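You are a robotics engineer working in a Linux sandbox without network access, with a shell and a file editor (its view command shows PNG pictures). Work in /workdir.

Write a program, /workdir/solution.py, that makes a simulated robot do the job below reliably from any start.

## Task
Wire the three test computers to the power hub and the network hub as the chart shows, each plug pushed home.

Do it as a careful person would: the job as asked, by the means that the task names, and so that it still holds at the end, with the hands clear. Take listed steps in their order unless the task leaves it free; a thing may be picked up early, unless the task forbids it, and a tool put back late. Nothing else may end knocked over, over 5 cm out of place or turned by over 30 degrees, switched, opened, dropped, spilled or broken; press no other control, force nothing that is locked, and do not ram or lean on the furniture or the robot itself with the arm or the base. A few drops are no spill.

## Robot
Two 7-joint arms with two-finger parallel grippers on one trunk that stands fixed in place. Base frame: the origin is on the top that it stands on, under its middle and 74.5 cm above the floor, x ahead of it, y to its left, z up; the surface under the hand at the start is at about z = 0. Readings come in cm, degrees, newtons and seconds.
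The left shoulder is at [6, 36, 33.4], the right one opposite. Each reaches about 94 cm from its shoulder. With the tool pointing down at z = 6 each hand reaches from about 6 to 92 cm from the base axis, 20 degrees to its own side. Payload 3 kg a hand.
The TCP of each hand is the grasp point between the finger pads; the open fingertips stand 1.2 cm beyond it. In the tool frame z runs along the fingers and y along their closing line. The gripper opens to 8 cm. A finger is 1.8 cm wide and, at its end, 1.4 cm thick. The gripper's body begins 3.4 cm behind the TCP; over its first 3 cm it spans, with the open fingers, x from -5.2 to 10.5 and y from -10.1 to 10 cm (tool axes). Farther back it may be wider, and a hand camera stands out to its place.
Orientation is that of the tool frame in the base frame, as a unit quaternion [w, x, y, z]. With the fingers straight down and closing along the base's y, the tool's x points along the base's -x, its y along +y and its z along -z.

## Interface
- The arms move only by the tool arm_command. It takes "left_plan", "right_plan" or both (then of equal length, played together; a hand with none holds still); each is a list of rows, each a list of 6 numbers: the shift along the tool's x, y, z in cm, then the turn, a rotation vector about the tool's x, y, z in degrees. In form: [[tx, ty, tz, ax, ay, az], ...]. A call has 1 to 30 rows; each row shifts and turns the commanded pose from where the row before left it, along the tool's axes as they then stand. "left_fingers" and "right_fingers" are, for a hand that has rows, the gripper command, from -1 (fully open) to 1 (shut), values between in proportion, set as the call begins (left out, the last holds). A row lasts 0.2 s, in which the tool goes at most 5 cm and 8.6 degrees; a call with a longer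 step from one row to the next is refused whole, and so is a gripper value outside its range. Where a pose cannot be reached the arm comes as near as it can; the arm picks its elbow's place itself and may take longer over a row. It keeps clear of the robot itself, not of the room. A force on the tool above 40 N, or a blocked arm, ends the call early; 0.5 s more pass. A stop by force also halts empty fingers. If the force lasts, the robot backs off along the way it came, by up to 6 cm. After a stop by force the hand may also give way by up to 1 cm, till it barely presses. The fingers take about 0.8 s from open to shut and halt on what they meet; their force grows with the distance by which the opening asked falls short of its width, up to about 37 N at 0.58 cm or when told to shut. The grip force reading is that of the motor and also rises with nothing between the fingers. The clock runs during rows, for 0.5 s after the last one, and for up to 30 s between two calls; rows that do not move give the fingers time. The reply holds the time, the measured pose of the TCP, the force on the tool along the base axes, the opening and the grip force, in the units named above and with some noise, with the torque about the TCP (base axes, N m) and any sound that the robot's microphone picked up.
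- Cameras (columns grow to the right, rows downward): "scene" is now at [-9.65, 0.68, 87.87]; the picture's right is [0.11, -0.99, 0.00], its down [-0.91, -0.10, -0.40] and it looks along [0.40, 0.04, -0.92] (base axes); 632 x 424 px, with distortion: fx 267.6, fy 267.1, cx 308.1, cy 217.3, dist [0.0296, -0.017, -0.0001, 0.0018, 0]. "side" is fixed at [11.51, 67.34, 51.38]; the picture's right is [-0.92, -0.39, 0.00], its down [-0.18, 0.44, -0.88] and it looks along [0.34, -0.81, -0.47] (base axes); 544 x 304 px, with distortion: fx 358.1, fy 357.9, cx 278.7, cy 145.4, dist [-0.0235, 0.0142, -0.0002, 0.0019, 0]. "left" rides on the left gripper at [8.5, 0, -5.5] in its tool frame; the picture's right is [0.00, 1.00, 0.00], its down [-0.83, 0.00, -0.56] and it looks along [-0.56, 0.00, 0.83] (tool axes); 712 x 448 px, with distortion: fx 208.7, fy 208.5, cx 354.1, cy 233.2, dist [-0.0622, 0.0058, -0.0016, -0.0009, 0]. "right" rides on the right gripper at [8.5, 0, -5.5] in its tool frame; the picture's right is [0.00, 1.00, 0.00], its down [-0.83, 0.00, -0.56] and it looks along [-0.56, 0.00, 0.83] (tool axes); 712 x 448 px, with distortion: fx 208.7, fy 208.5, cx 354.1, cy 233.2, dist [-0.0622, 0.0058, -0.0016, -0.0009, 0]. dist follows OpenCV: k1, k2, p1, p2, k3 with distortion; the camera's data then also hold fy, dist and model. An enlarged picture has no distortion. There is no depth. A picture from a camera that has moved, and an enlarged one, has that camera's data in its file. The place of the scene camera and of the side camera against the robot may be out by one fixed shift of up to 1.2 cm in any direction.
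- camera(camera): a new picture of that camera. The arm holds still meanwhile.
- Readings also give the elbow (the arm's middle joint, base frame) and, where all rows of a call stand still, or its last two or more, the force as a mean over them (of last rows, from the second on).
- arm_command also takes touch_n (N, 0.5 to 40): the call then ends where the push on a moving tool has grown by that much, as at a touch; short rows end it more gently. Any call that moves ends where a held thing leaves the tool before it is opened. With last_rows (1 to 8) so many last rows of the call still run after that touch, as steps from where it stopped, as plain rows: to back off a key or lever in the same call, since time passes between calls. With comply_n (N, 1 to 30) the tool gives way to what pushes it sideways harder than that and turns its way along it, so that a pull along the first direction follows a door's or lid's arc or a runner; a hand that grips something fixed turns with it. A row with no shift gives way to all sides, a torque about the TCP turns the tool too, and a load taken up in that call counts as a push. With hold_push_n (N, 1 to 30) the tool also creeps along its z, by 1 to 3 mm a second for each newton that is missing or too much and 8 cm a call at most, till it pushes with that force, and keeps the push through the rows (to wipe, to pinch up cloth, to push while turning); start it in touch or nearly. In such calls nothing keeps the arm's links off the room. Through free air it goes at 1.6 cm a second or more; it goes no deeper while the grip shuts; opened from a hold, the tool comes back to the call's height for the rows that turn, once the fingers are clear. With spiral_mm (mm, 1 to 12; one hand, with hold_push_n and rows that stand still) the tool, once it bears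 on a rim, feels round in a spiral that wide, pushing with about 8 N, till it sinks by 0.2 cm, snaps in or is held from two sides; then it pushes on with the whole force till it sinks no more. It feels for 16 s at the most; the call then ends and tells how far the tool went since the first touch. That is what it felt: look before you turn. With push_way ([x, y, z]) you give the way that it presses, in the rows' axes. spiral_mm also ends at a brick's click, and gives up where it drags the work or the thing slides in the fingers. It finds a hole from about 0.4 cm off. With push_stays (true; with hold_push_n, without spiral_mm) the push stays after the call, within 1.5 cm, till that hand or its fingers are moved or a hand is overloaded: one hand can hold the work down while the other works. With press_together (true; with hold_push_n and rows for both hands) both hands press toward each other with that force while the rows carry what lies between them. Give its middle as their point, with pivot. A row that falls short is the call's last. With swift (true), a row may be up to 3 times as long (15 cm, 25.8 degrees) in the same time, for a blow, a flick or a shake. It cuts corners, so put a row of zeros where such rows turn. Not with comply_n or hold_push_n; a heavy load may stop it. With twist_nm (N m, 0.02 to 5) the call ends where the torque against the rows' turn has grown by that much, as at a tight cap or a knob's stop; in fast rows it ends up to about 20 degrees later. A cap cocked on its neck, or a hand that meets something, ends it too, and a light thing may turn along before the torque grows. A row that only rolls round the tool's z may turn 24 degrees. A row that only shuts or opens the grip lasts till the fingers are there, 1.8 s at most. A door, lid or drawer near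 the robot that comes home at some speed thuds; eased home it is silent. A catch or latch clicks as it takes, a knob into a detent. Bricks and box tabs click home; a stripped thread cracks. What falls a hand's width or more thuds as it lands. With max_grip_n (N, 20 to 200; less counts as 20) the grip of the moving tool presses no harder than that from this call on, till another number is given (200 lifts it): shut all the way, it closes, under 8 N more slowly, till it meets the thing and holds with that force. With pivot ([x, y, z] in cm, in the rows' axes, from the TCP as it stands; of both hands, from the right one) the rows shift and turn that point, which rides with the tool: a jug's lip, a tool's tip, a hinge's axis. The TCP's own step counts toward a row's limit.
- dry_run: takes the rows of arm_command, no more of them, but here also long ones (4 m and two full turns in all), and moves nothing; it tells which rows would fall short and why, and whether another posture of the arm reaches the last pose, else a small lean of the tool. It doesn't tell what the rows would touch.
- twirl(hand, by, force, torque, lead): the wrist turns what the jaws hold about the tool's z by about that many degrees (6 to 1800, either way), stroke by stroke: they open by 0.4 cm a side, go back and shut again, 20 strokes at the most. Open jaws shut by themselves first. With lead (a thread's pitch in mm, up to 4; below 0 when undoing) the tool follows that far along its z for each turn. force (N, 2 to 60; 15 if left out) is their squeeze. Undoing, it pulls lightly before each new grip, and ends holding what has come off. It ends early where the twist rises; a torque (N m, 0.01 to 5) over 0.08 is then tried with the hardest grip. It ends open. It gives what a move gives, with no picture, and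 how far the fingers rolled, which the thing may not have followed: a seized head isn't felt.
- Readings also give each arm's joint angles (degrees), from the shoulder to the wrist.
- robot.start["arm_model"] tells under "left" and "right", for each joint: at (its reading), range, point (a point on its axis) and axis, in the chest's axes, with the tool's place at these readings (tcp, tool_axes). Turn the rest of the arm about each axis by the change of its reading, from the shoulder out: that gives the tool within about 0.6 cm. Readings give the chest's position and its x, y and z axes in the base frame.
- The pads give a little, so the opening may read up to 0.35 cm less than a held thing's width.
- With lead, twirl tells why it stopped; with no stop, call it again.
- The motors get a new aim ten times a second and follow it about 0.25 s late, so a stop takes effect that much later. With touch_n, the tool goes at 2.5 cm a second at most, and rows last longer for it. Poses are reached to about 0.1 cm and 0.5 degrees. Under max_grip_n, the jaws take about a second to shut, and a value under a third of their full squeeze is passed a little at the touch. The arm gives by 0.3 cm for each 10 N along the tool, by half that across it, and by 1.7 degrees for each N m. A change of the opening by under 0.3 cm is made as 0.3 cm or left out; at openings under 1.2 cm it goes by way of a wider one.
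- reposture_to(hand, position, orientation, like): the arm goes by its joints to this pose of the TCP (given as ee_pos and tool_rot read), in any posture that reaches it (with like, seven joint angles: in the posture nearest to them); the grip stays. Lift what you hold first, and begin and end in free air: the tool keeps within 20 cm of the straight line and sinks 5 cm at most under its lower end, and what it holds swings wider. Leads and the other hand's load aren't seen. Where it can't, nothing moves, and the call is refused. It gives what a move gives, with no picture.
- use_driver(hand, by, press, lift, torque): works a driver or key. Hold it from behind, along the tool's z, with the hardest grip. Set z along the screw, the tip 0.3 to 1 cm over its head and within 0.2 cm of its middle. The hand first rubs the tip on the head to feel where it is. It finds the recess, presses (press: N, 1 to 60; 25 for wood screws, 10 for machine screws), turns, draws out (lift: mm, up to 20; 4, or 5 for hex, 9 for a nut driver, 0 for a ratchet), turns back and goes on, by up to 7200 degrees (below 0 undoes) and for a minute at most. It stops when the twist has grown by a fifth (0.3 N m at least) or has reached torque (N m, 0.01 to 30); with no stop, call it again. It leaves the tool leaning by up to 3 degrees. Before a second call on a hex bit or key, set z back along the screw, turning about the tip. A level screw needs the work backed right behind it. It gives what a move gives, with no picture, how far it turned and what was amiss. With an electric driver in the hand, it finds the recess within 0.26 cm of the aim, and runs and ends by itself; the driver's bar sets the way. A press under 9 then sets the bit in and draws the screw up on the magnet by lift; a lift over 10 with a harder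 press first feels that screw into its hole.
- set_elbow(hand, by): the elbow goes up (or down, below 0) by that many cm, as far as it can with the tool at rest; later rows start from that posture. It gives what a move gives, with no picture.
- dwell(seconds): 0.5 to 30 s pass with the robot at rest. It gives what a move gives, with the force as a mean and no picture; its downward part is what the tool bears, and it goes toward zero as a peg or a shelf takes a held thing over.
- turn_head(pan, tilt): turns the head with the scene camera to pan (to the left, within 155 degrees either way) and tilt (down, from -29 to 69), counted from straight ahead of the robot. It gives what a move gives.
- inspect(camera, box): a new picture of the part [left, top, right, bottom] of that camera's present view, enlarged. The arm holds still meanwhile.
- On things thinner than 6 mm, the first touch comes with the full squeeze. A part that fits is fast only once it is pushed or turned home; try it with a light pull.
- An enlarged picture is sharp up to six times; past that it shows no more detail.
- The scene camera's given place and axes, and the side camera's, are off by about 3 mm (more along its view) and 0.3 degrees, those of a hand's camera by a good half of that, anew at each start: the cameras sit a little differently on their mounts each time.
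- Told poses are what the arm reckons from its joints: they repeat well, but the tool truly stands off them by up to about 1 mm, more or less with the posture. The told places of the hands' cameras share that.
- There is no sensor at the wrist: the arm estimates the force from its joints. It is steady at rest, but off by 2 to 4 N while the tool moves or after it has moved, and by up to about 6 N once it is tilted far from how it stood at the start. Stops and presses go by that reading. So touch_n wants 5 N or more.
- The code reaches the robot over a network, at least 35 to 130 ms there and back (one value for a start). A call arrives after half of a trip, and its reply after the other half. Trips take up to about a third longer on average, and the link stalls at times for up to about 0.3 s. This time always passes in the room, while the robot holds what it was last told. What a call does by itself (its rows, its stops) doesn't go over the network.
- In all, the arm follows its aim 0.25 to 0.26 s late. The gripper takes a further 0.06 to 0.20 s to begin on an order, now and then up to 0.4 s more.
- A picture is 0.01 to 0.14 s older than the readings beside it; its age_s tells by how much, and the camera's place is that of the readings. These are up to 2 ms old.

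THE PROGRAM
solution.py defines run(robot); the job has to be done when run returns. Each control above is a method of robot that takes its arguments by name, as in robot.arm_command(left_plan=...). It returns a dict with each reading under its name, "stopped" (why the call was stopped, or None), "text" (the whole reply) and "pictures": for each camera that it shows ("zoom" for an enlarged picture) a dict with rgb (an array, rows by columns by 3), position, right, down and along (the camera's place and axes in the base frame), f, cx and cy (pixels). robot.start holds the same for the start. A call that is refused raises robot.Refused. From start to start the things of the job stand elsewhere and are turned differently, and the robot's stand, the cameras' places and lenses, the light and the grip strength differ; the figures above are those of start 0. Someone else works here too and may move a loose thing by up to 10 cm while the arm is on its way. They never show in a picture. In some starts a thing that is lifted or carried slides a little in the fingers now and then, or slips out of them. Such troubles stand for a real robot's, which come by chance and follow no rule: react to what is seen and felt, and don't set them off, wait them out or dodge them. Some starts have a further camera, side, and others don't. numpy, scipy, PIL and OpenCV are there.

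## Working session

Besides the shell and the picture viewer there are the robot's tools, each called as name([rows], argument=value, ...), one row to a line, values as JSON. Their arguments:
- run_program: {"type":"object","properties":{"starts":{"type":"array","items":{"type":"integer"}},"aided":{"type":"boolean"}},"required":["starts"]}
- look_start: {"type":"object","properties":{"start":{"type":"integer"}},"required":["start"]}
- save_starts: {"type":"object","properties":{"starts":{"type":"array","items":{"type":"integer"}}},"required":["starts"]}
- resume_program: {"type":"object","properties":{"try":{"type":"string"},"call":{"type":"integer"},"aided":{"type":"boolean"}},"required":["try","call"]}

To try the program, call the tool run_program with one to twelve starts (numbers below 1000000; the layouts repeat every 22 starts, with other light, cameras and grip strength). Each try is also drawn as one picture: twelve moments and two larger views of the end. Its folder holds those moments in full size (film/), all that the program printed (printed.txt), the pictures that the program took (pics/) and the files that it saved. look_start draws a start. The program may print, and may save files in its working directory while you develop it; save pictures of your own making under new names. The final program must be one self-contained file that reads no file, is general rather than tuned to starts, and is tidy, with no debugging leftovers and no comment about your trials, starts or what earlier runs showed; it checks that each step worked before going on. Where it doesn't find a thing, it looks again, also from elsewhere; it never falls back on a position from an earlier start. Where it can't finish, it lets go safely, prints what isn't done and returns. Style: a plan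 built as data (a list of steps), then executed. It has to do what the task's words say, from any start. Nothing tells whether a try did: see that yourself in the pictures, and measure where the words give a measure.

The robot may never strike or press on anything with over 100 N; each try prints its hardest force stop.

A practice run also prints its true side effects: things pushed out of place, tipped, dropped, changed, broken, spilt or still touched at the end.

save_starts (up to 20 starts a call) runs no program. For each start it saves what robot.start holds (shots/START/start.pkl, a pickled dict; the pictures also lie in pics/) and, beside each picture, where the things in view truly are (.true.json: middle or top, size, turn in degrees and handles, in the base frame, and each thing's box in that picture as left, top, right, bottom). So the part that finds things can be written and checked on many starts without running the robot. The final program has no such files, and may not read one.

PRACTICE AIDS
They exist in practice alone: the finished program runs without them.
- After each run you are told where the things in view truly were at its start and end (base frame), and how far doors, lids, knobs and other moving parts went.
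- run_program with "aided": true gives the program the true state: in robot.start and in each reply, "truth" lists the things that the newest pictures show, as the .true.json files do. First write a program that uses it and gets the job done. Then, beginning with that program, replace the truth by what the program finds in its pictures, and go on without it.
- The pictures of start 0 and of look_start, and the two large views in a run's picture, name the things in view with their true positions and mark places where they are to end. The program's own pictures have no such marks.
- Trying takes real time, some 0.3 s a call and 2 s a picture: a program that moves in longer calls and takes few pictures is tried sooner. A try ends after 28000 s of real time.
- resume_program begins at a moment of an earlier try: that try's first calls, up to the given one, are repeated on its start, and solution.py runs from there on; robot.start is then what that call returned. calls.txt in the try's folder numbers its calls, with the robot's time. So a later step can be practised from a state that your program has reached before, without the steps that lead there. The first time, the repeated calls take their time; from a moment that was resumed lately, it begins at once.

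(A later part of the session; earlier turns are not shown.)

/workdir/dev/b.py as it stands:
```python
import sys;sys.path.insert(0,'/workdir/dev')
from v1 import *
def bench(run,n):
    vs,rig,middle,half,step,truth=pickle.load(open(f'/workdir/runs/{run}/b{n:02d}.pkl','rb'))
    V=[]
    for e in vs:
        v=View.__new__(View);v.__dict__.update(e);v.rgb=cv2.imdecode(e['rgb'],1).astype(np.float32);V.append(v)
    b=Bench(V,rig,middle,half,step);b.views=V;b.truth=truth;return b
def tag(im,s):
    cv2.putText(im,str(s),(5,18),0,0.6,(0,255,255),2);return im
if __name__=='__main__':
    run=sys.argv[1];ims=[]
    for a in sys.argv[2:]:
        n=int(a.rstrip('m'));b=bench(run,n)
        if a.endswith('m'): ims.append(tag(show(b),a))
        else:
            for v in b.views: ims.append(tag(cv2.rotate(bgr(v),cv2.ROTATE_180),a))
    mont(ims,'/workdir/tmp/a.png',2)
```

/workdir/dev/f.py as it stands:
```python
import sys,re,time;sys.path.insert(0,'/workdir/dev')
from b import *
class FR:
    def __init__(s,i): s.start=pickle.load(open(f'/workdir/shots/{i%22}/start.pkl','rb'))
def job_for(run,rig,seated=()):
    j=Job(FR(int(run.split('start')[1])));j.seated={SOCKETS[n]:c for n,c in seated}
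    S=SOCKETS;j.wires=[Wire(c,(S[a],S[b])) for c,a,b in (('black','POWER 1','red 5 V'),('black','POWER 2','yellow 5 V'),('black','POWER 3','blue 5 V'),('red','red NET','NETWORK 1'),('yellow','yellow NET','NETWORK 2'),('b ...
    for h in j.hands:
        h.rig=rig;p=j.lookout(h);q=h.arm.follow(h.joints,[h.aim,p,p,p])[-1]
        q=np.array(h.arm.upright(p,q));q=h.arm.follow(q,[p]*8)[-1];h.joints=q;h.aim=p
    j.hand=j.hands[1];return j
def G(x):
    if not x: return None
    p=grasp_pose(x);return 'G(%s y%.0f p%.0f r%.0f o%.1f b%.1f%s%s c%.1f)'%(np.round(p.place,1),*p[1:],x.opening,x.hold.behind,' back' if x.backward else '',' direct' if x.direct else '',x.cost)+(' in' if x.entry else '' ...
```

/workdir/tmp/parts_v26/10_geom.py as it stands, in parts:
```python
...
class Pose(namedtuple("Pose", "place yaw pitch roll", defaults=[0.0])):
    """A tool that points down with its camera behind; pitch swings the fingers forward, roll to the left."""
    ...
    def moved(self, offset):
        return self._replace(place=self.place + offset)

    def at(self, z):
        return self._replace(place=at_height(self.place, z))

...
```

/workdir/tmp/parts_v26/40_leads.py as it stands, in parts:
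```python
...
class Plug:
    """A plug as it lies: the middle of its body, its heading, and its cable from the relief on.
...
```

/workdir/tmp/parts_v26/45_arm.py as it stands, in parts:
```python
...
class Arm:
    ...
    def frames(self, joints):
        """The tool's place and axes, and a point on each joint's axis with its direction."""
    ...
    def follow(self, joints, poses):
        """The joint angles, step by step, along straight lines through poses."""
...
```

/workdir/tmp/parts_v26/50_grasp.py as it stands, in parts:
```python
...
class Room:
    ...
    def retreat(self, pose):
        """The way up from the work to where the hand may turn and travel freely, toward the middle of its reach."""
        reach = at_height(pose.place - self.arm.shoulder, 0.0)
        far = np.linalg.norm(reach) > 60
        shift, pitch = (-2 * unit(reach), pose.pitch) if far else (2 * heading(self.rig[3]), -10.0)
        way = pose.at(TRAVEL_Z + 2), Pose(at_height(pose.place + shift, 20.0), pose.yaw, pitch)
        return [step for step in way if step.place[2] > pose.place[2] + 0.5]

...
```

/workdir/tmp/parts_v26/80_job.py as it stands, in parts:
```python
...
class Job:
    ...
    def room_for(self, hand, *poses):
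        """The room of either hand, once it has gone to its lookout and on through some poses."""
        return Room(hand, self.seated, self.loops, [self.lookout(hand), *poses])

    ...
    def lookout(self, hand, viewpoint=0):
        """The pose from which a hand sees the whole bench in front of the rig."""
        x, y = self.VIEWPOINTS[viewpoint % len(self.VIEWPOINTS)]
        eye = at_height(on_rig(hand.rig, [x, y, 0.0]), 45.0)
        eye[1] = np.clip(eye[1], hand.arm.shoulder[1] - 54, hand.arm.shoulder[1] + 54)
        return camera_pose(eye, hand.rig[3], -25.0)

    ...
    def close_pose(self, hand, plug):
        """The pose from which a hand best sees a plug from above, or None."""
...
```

View /workdir/runs/044_start133/film.png

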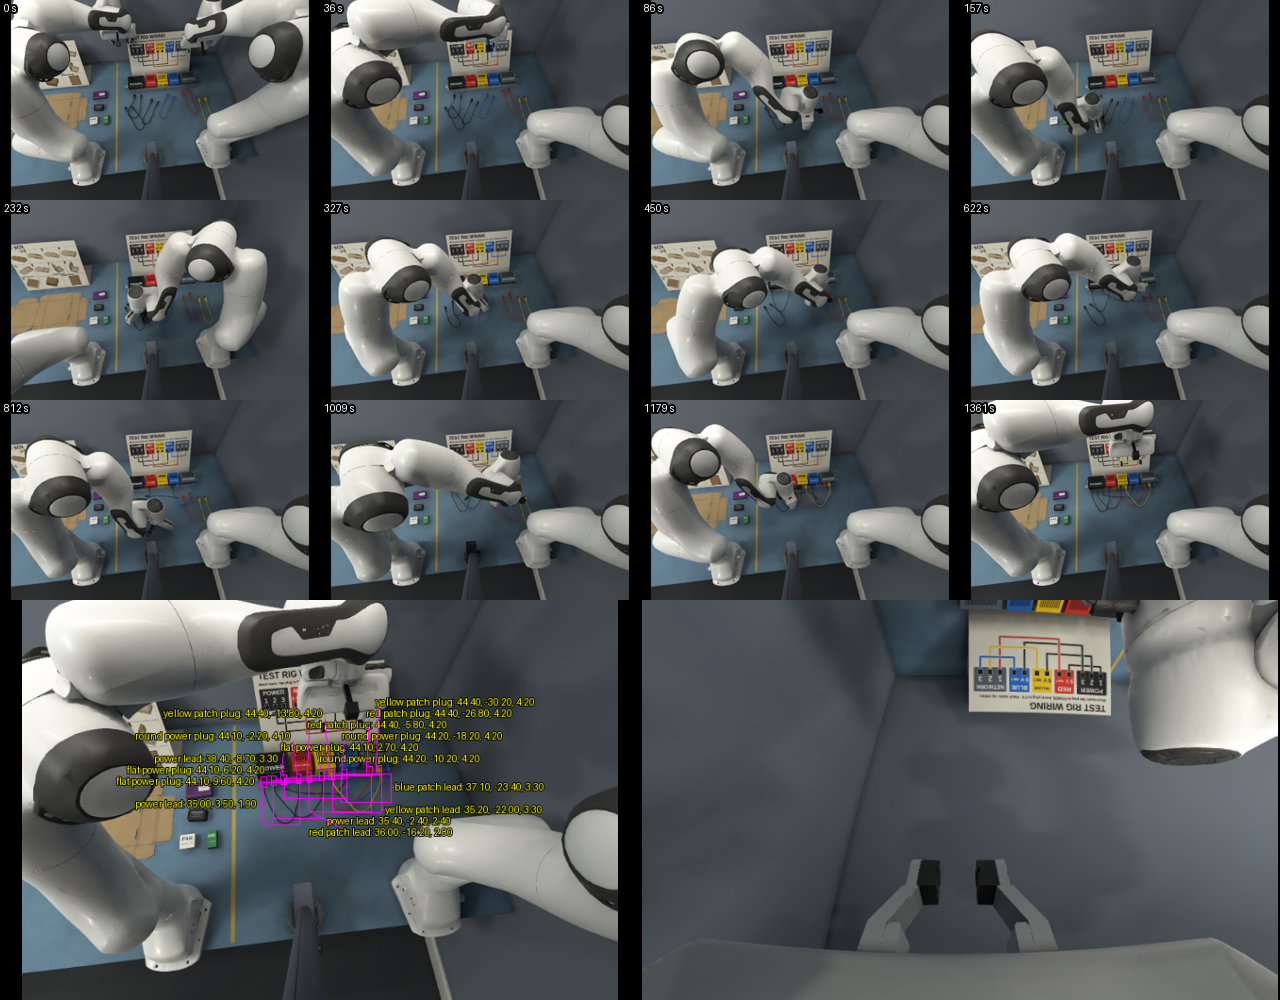

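```bash
cd /workdir; grep -n -B14 -A8 "stop#394" runs/044_start113/log.txt | cut -c1-220; sed -n 388,400p runs/044_start113/calls.txt; echo; grep -n -B16 -A4 "heard#129" runs/044_start133/log.txt | cut -c1-200; sed -n 118,131p runs/044_start133/calls.txt
```

```text
192-  #371 put_down P([29.9 18.6  1.6] y40 p27 r0) 7.40 ->
193-  #374 loose_leads B58 black -> ((<black flat [30.5 18.6] y55 s0.94 w1.46> <black round [40.1  3.8] y0 s1.00 w0.00 @red 5 V>))
194-  #374 loose_ends -> (E(<black flat [30.5 18.6] y55 s0.94 w1.46> POWER 1 t0.0 False))
195-  #374 choose_grasp B58 R -> G([30.2 18.3  1.5] y47 p20 r0 o2.7 b0.0 direct c0.4)
196-  #376 look_closely -> (B59 <black flat [30.5 18.6] y55 s0.97 w1.65>)
197-  #376 choose_grasp B59 R -> G([30.1 18.3  1.5] y47 p20 r0 o2.8 b0.0 direct c0.4)
198-  #376 chosen <black flat [30.5 18.6] y55 s0.97 w1.65> G([30.1 18.3  1.5] y47 p20 r0 o2.8 b0.0 direct c0.4) POWER 1 right
199-  #378 still_there B60 -> True
200-  #381 pick_up -> True (1.57) 0.08
201-      grip 61 [ 0.5  -1.18 20.  ] [0. 0. 0.]
202-      heard#390 snap [38.72 14.61  5.35]
203-  #393 push_in POWER 1 -> True
204-  #393 connect POWER 1-red 5 V -> True t=734 cpu=77 
205-
206:      stop#394 the arm was blocked (forearm on something outside); the comm [32.38 -5.6  34.48]
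207-      elbow (12.49 -44.30 64.30)
208-  #397 loose_leads B62 yellow -> ((<yellow patch [ 30.9 -34.9] y19 s0.89 w1.52> <yellow patch [ 31.8 -32.6] y15 s0.87 w1.69>))
209-  #397 loose_ends -> (E(<yellow patch [ 31.8 -32.6] y15 s0.87 w1.69> yellow NET t0.2 False) E(<yellow patch [ 30.9 -34.9] y19 s0.89 w1.52> NETWORK 2 t10.1 False))
210-  #397 choose_grasp B62 L -> G([ 26.9 -33.7   1.5] y10 p-10 r0 o1.3 b5.3 c5.9)
211-  #397 choose_grasp B62 R -> None
212-  #401 look_closely -> (B63 <yellow patch [ 31.9 -32.4] y16 s0.96 w1.50>)
213-  #401 choose_grasp B63 L -> G([ 25.5 -34.1   1.6] y10 p-22 r0 o2.0 b6.8 c6.2)
214-  #401 chosen <yellow patch [ 31.9 -32.4] y16 s0.96 w1.50> G([ 25.5 -34.1   1.6] y10 p-22 r0 o2.0 b6.8 c6.2) yellow NET left
388 725.7 s arm_command
389 726.7 s arm_command
390 729.9 s arm_command
391 730.7 s arm_command
392 733.0 s arm_command
393 734.5 s arm_command
394 738.2 s arm_command
395 740.2 s reposture_to
396 740.3 s inspect
397 740.4 s inspect
398 746.1 s reposture_to
399 748.6 s reposture_to
400 751.2 s arm_command

49-  #90 still_there B12 -> True
50-  #93 pick_up -> True (1.07) 0.07
51-      grip 13 [ 0.22 -0.91  4.  ] [0. 0. 0.]
52-      heard#102 snap [43.92 -2.2   5.12]
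53-  #105 push_in red 5 V -> True
54-  #109 loose_leads B14 black -> ((<black round [33.9 -6.9] y-29 s0.98 w1.07> <black flat [36.2 -3. ] y-25 s0.79 w1.46>) (<black flat [31.9 14.1] y28 s0.90 w1.46 pinned> <black flat [32.3  8.8] y-12
55-  #109 loose_ends -> (E(<black flat [34.7 12.2] y50 s0.90 w1.48> POWER 1 t0.0 False))
56-  #109 choose_grasp B14 R -> G([27.   5.3  1.4] y55 p4 r0 o2.0 b10.3 c6.4) in[-0.6  1.2]
57-  #109 choose_grasp B14 L -> G([27.1  5.4  1.4] y55 p-4 r0 o2.0 b10.3 c6.6) in[-0.6  1.2]
58-  #113 look_closely -> (B15 <black flat [34.7 12.1] y49 s0.96 w1.60>)
59-  #113 choose_grasp B15 R -> G([27.7  5.8  1.4] y48 p4 r0 o2.0 b9.3 c6.5) in[-0.9  0.8]
60-  #113 chosen <black flat [34.7 12.1] y49 s0.96 w1.60> G([27.7  5.8  1.4] y48 p4 r0 o2.0 b9.3 c6.5) in[-0.9  0.8] POWER 1 right
61-  #115 still_there B16 -> True
62-  #121 pick_up -> True (0.37) -0.07
63-      stop#124 touch [26.89  4.05  1.66]
64-  #128 put_down P([26.9  4.   1.4] y-0 p4 r0) 4.00 ->
65:      heard#129 pop, thud [ 36.75 -13.    36.42]
66-      seat 17 red 5 V False
67-  #137 press_home red 5 V -> None
68-  #137 check_seats -> 0
69-  #140 loose_leads B18 black -> ((<black flat [31.9 14.1] y28 s0.90 w1.46> <black round [32.   4.1] y-2 s0.90 w1.04>) (<black flat [36.2 -3. ] y-26 s0.91 w1.46> <black round [33.9 -6.8] y-29 s0.78 
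118 232.0 s arm_command
119 233.6 s arm_command
120 235.1 s arm_command
121 236.7 s arm_command
122 238.1 s arm_command
123 240.2 s arm_command
124 241.4 s arm_command
125 242.9 s arm_command
126 244.1 s arm_command
127 245.7 s arm_command
128 252.8 s arm_command
129 255.2 s arm_command
130 257.8 s arm_command
131 257.8 s inspect
```

```bash
cd /workdir; cat > tmp/t26.py <<'EOF'
import sys;sys.path.insert(0,'/workdir/dev')
from f import *
run='044_start113';b=bench(run,58);j=job_for(run,b.rig);h=j.hands[0]
print(b.rig)
# replay the poses of the last two picks by the model
def show_(q,name):
    tcp,ax,pts,_=h.arm.frames(q);print(name,np.round(q),'elbow',np.round(pts[3],1))
show_(h.joints,'lookout')
p=Plug('black',np.array([30.5,18.6]),55.,1,1.6);cp=j.close_pose(h,p);print(cp)
g=Pose(np.array([30.1,18.3,1.5]),47.,20.,0.)
home=Pose(np.array([38.72,14.61,5.35]),0.,20.,0.)
q=h.joints;last=h.aim
room=j.room_for(h)
for nm,ps in (('close',[cp]),('above',[g.at(8.4)]),('grasp',[g]),('up',[g.at(7.4)]),('home',[home.moved([-3,0,2]),home]),('rise',[home.at(9.4)]),('retreat',room.retreat(home.at(9.4))),('look',[j.lookout(h)])):
    c=h.arm.follow(q,[last,*ps]);q=c[-1];last=ps[-1];show_(q,nm);print('     min elbow y',min(h.arm.frames(x)[2][3][1] for x in c))
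EOF
python tmp/t26.py; grep -h -E "elbow|blocked" runs/0[234]*/log.txt | sort | uniq -c | sort -rn | head -20; grep -l -E "elbow|blocked" runs/0[234]*/log.txt; python dev/b.py 044_start133 14 15 16 18
```

```text
[40.418 -6.993  4.162  0.029]
lookout [ 41. -19.  -2. 132.  15.  86.  36.] elbow [  4.5 -37.8  66. ]
Pose(place=array([35.019, 17.374, 12.423]), yaw=np.float64(0.028609630824682306), pitch=-25, roll=0.0)
close [ 51.  33.   6. 102.  20.  61.  44.] elbow [ 20.6 -16.7  55.3]
     min elbow y -37.754571115609046
above [ 74.  28. -10. 129. -22.   5.  41.] elbow [ 13.5 -15.2  57.4]
     min elbow y -16.667533633344497
grasp [ 77.  39. -13. 125. -23.  -2.  44.] elbow [ 13.8 -11.   52.8]
     min elbow y -15.15525081393048
up [ 74.  30. -10. 128. -23.   4.  42.] elbow [ 13.6 -14.5  56.8]
     min elbow y -14.543630071900644
home [ 86.  37. -26. 121. -10.  16.  74.] elbow [ 11.6 -11.5  54.2]
     min elbow y -14.533326708214176
rise [ 87.  31. -28. 123. -11.  21.  74.] elbow [ 11.  -13.6  56.6]
     min elbow y -13.589424808629857
retreat [ 93.  15. -34. 127. -17.  32.  75.] elbow [  9.8 -21.   62.1]
     min elbow y -20.984241524310058
look [ 84. -25. -40. 133.   3.  84.  49.] elbow [ 10.5 -44.3  64.7]
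     min elbow y -44.30793853004747
      2       elbow (21.80 -44.11 60.80)
      2       elbow (20.51 -44.09 61.50)
      1       stop#394 the arm was blocked (forearm on something outside); the comm [32.38 -5.6  34.48]
      1       elbow (4.99 -46.80 64.19)
      1       elbow (4.51 -46.19 64.39)
      1       elbow (3.09 -45.72 64.41)
      1       elbow (2.00 -44.82 64.60)
      1       elbow (12.49 -44.30 64.30)
      1       elbow (11.41 -45.71 64.09)
      1       elbow (11.28 -45.38 64.20)
      1       elbow (10.40 -44.11 64.70)
      1       elbow (10.31 -44.18 64.70)
      1       elbow (1.10 -49.09 62.89)
      1       elbow (-4.29 -44.49 63.20)
runs/021_start23/log.txt
runs/027_start31/log.txt
runs/027_start34/log.txt
runs/028_start38/log.txt
runs/030_start53/log.txt
runs/030_start56/log.txt
runs/035_start106/log.txt
runs/040_start172/log.txt
runs/041_start194/log.txt
runs/042_start216/log.txt
runs/044_start113/log.txt
```

View /workdir/tmp/a.png

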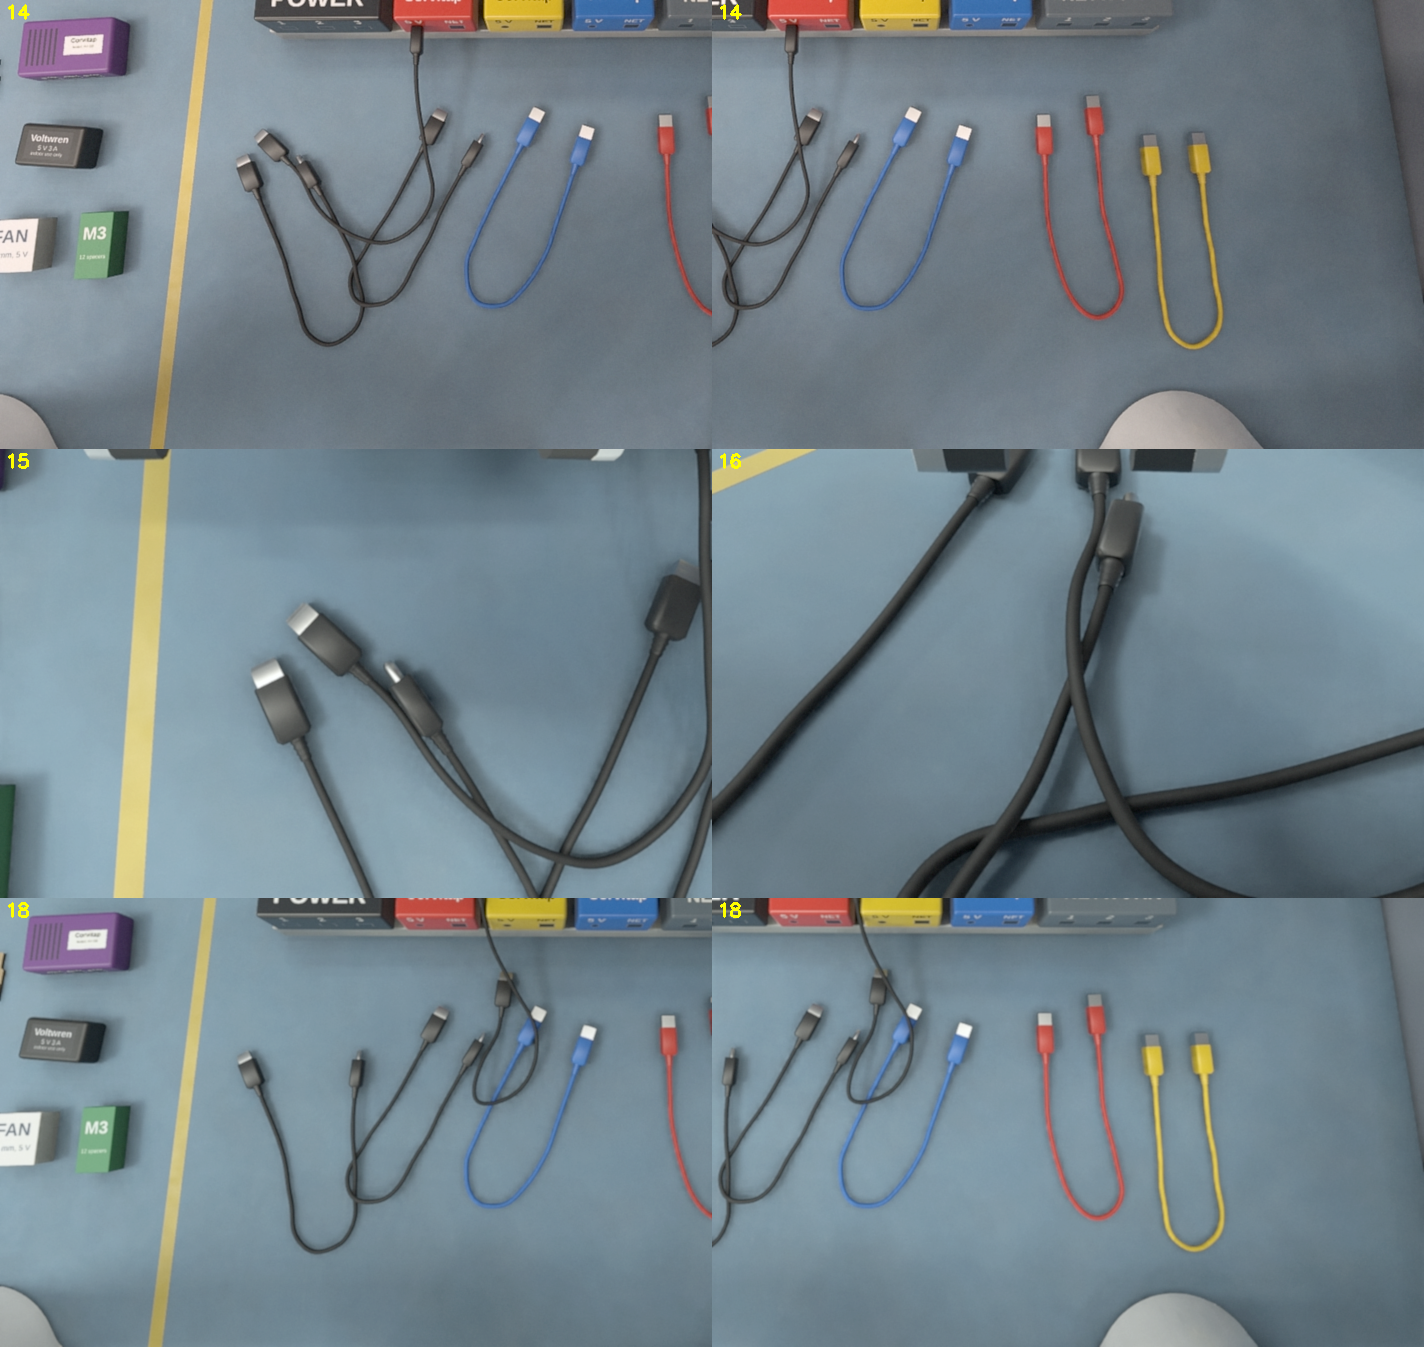

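```bash
cd /workdir; ls; ls dev dev/parts tmp | head -120; cat dev/build.sh; wc -l dev/parts/*.py
```

```text
__pycache__
dev
log.txt
pics
runs
shots
solution.py
start0
tmp
dev:
b.py
base.py
build.sh
e.py
ed.py
exp1.py
exp10.py
exp2.py
exp3.py
exp4.py
exp5.py
exp6.py
exp7.py
exp8.py
exp9.py
exphead.py
f.py
g.py
h.py
h2.py
h3.py
harness.py
k2.py
kin.py
lay.py
lay2.py
log.txt
m.py
mock.py
p.py
parts
q.py
s.py
t.py
u.py
v1.py
w.py
z.py

dev/parts:
10_geom.py
20_fingers.py
30_rig.py
35_chart.py
40_leads.py
45_arm.py
50_grasp.py
55_grip.py
70_hand.py
80_job.py

tmp:
D.pkl
a.png
a1.png
a2.png
b.png
before_tidy.py
c.png
c.py
e.py
f1.py
f2.py
f3.py
f4.py
g.png
k3.py
k4.py
k5.py
k6.py
l1.py
m_left0.png
m_left1.png
m_left2.png
m_right0.png
m_right1.png
m_right2.png
m_scene0.png
m_scene1.png
m_scene2.png
mont.py
o1.txt
o2.txt
ortho.py
parts_013
parts_018
parts_v21
parts_v22
parts_v23
parts_v24
parts_v25
parts_v26
res.py
snag.py
sol_old.py
t1.py
t10.py
t11.py
t12.py
t13.py
t14.py
t15.py
t16.py
t17.py
t18.py
t2.py
t20.py
t21.py
t22.py
t23.py
t24.py
t25.py
t26.py
t3.py
t4.py
t5.py
t6.py
t7.py
t8.py
#!/bin/bash
cd /workdir; if [ "$1" = final ]; then cat dev/parts/*.py > solution.py; else cat dev/parts/*.py dev/harness.py $@ > solution.py; fi; python -m py_compile solution.py && wc -l solution.py
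   195 dev/parts/10_geom.py
    25 dev/parts/20_fingers.py
    81 dev/parts/30_rig.py
   104 dev/parts/35_chart.py
   383 dev/parts/40_leads.py
    69 dev/parts/45_arm.py
   384 dev/parts/50_grasp.py
    87 dev/parts/55_grip.py
   123 dev/parts/70_hand.py
   683 dev/parts/80_job.py
  2134 total
```

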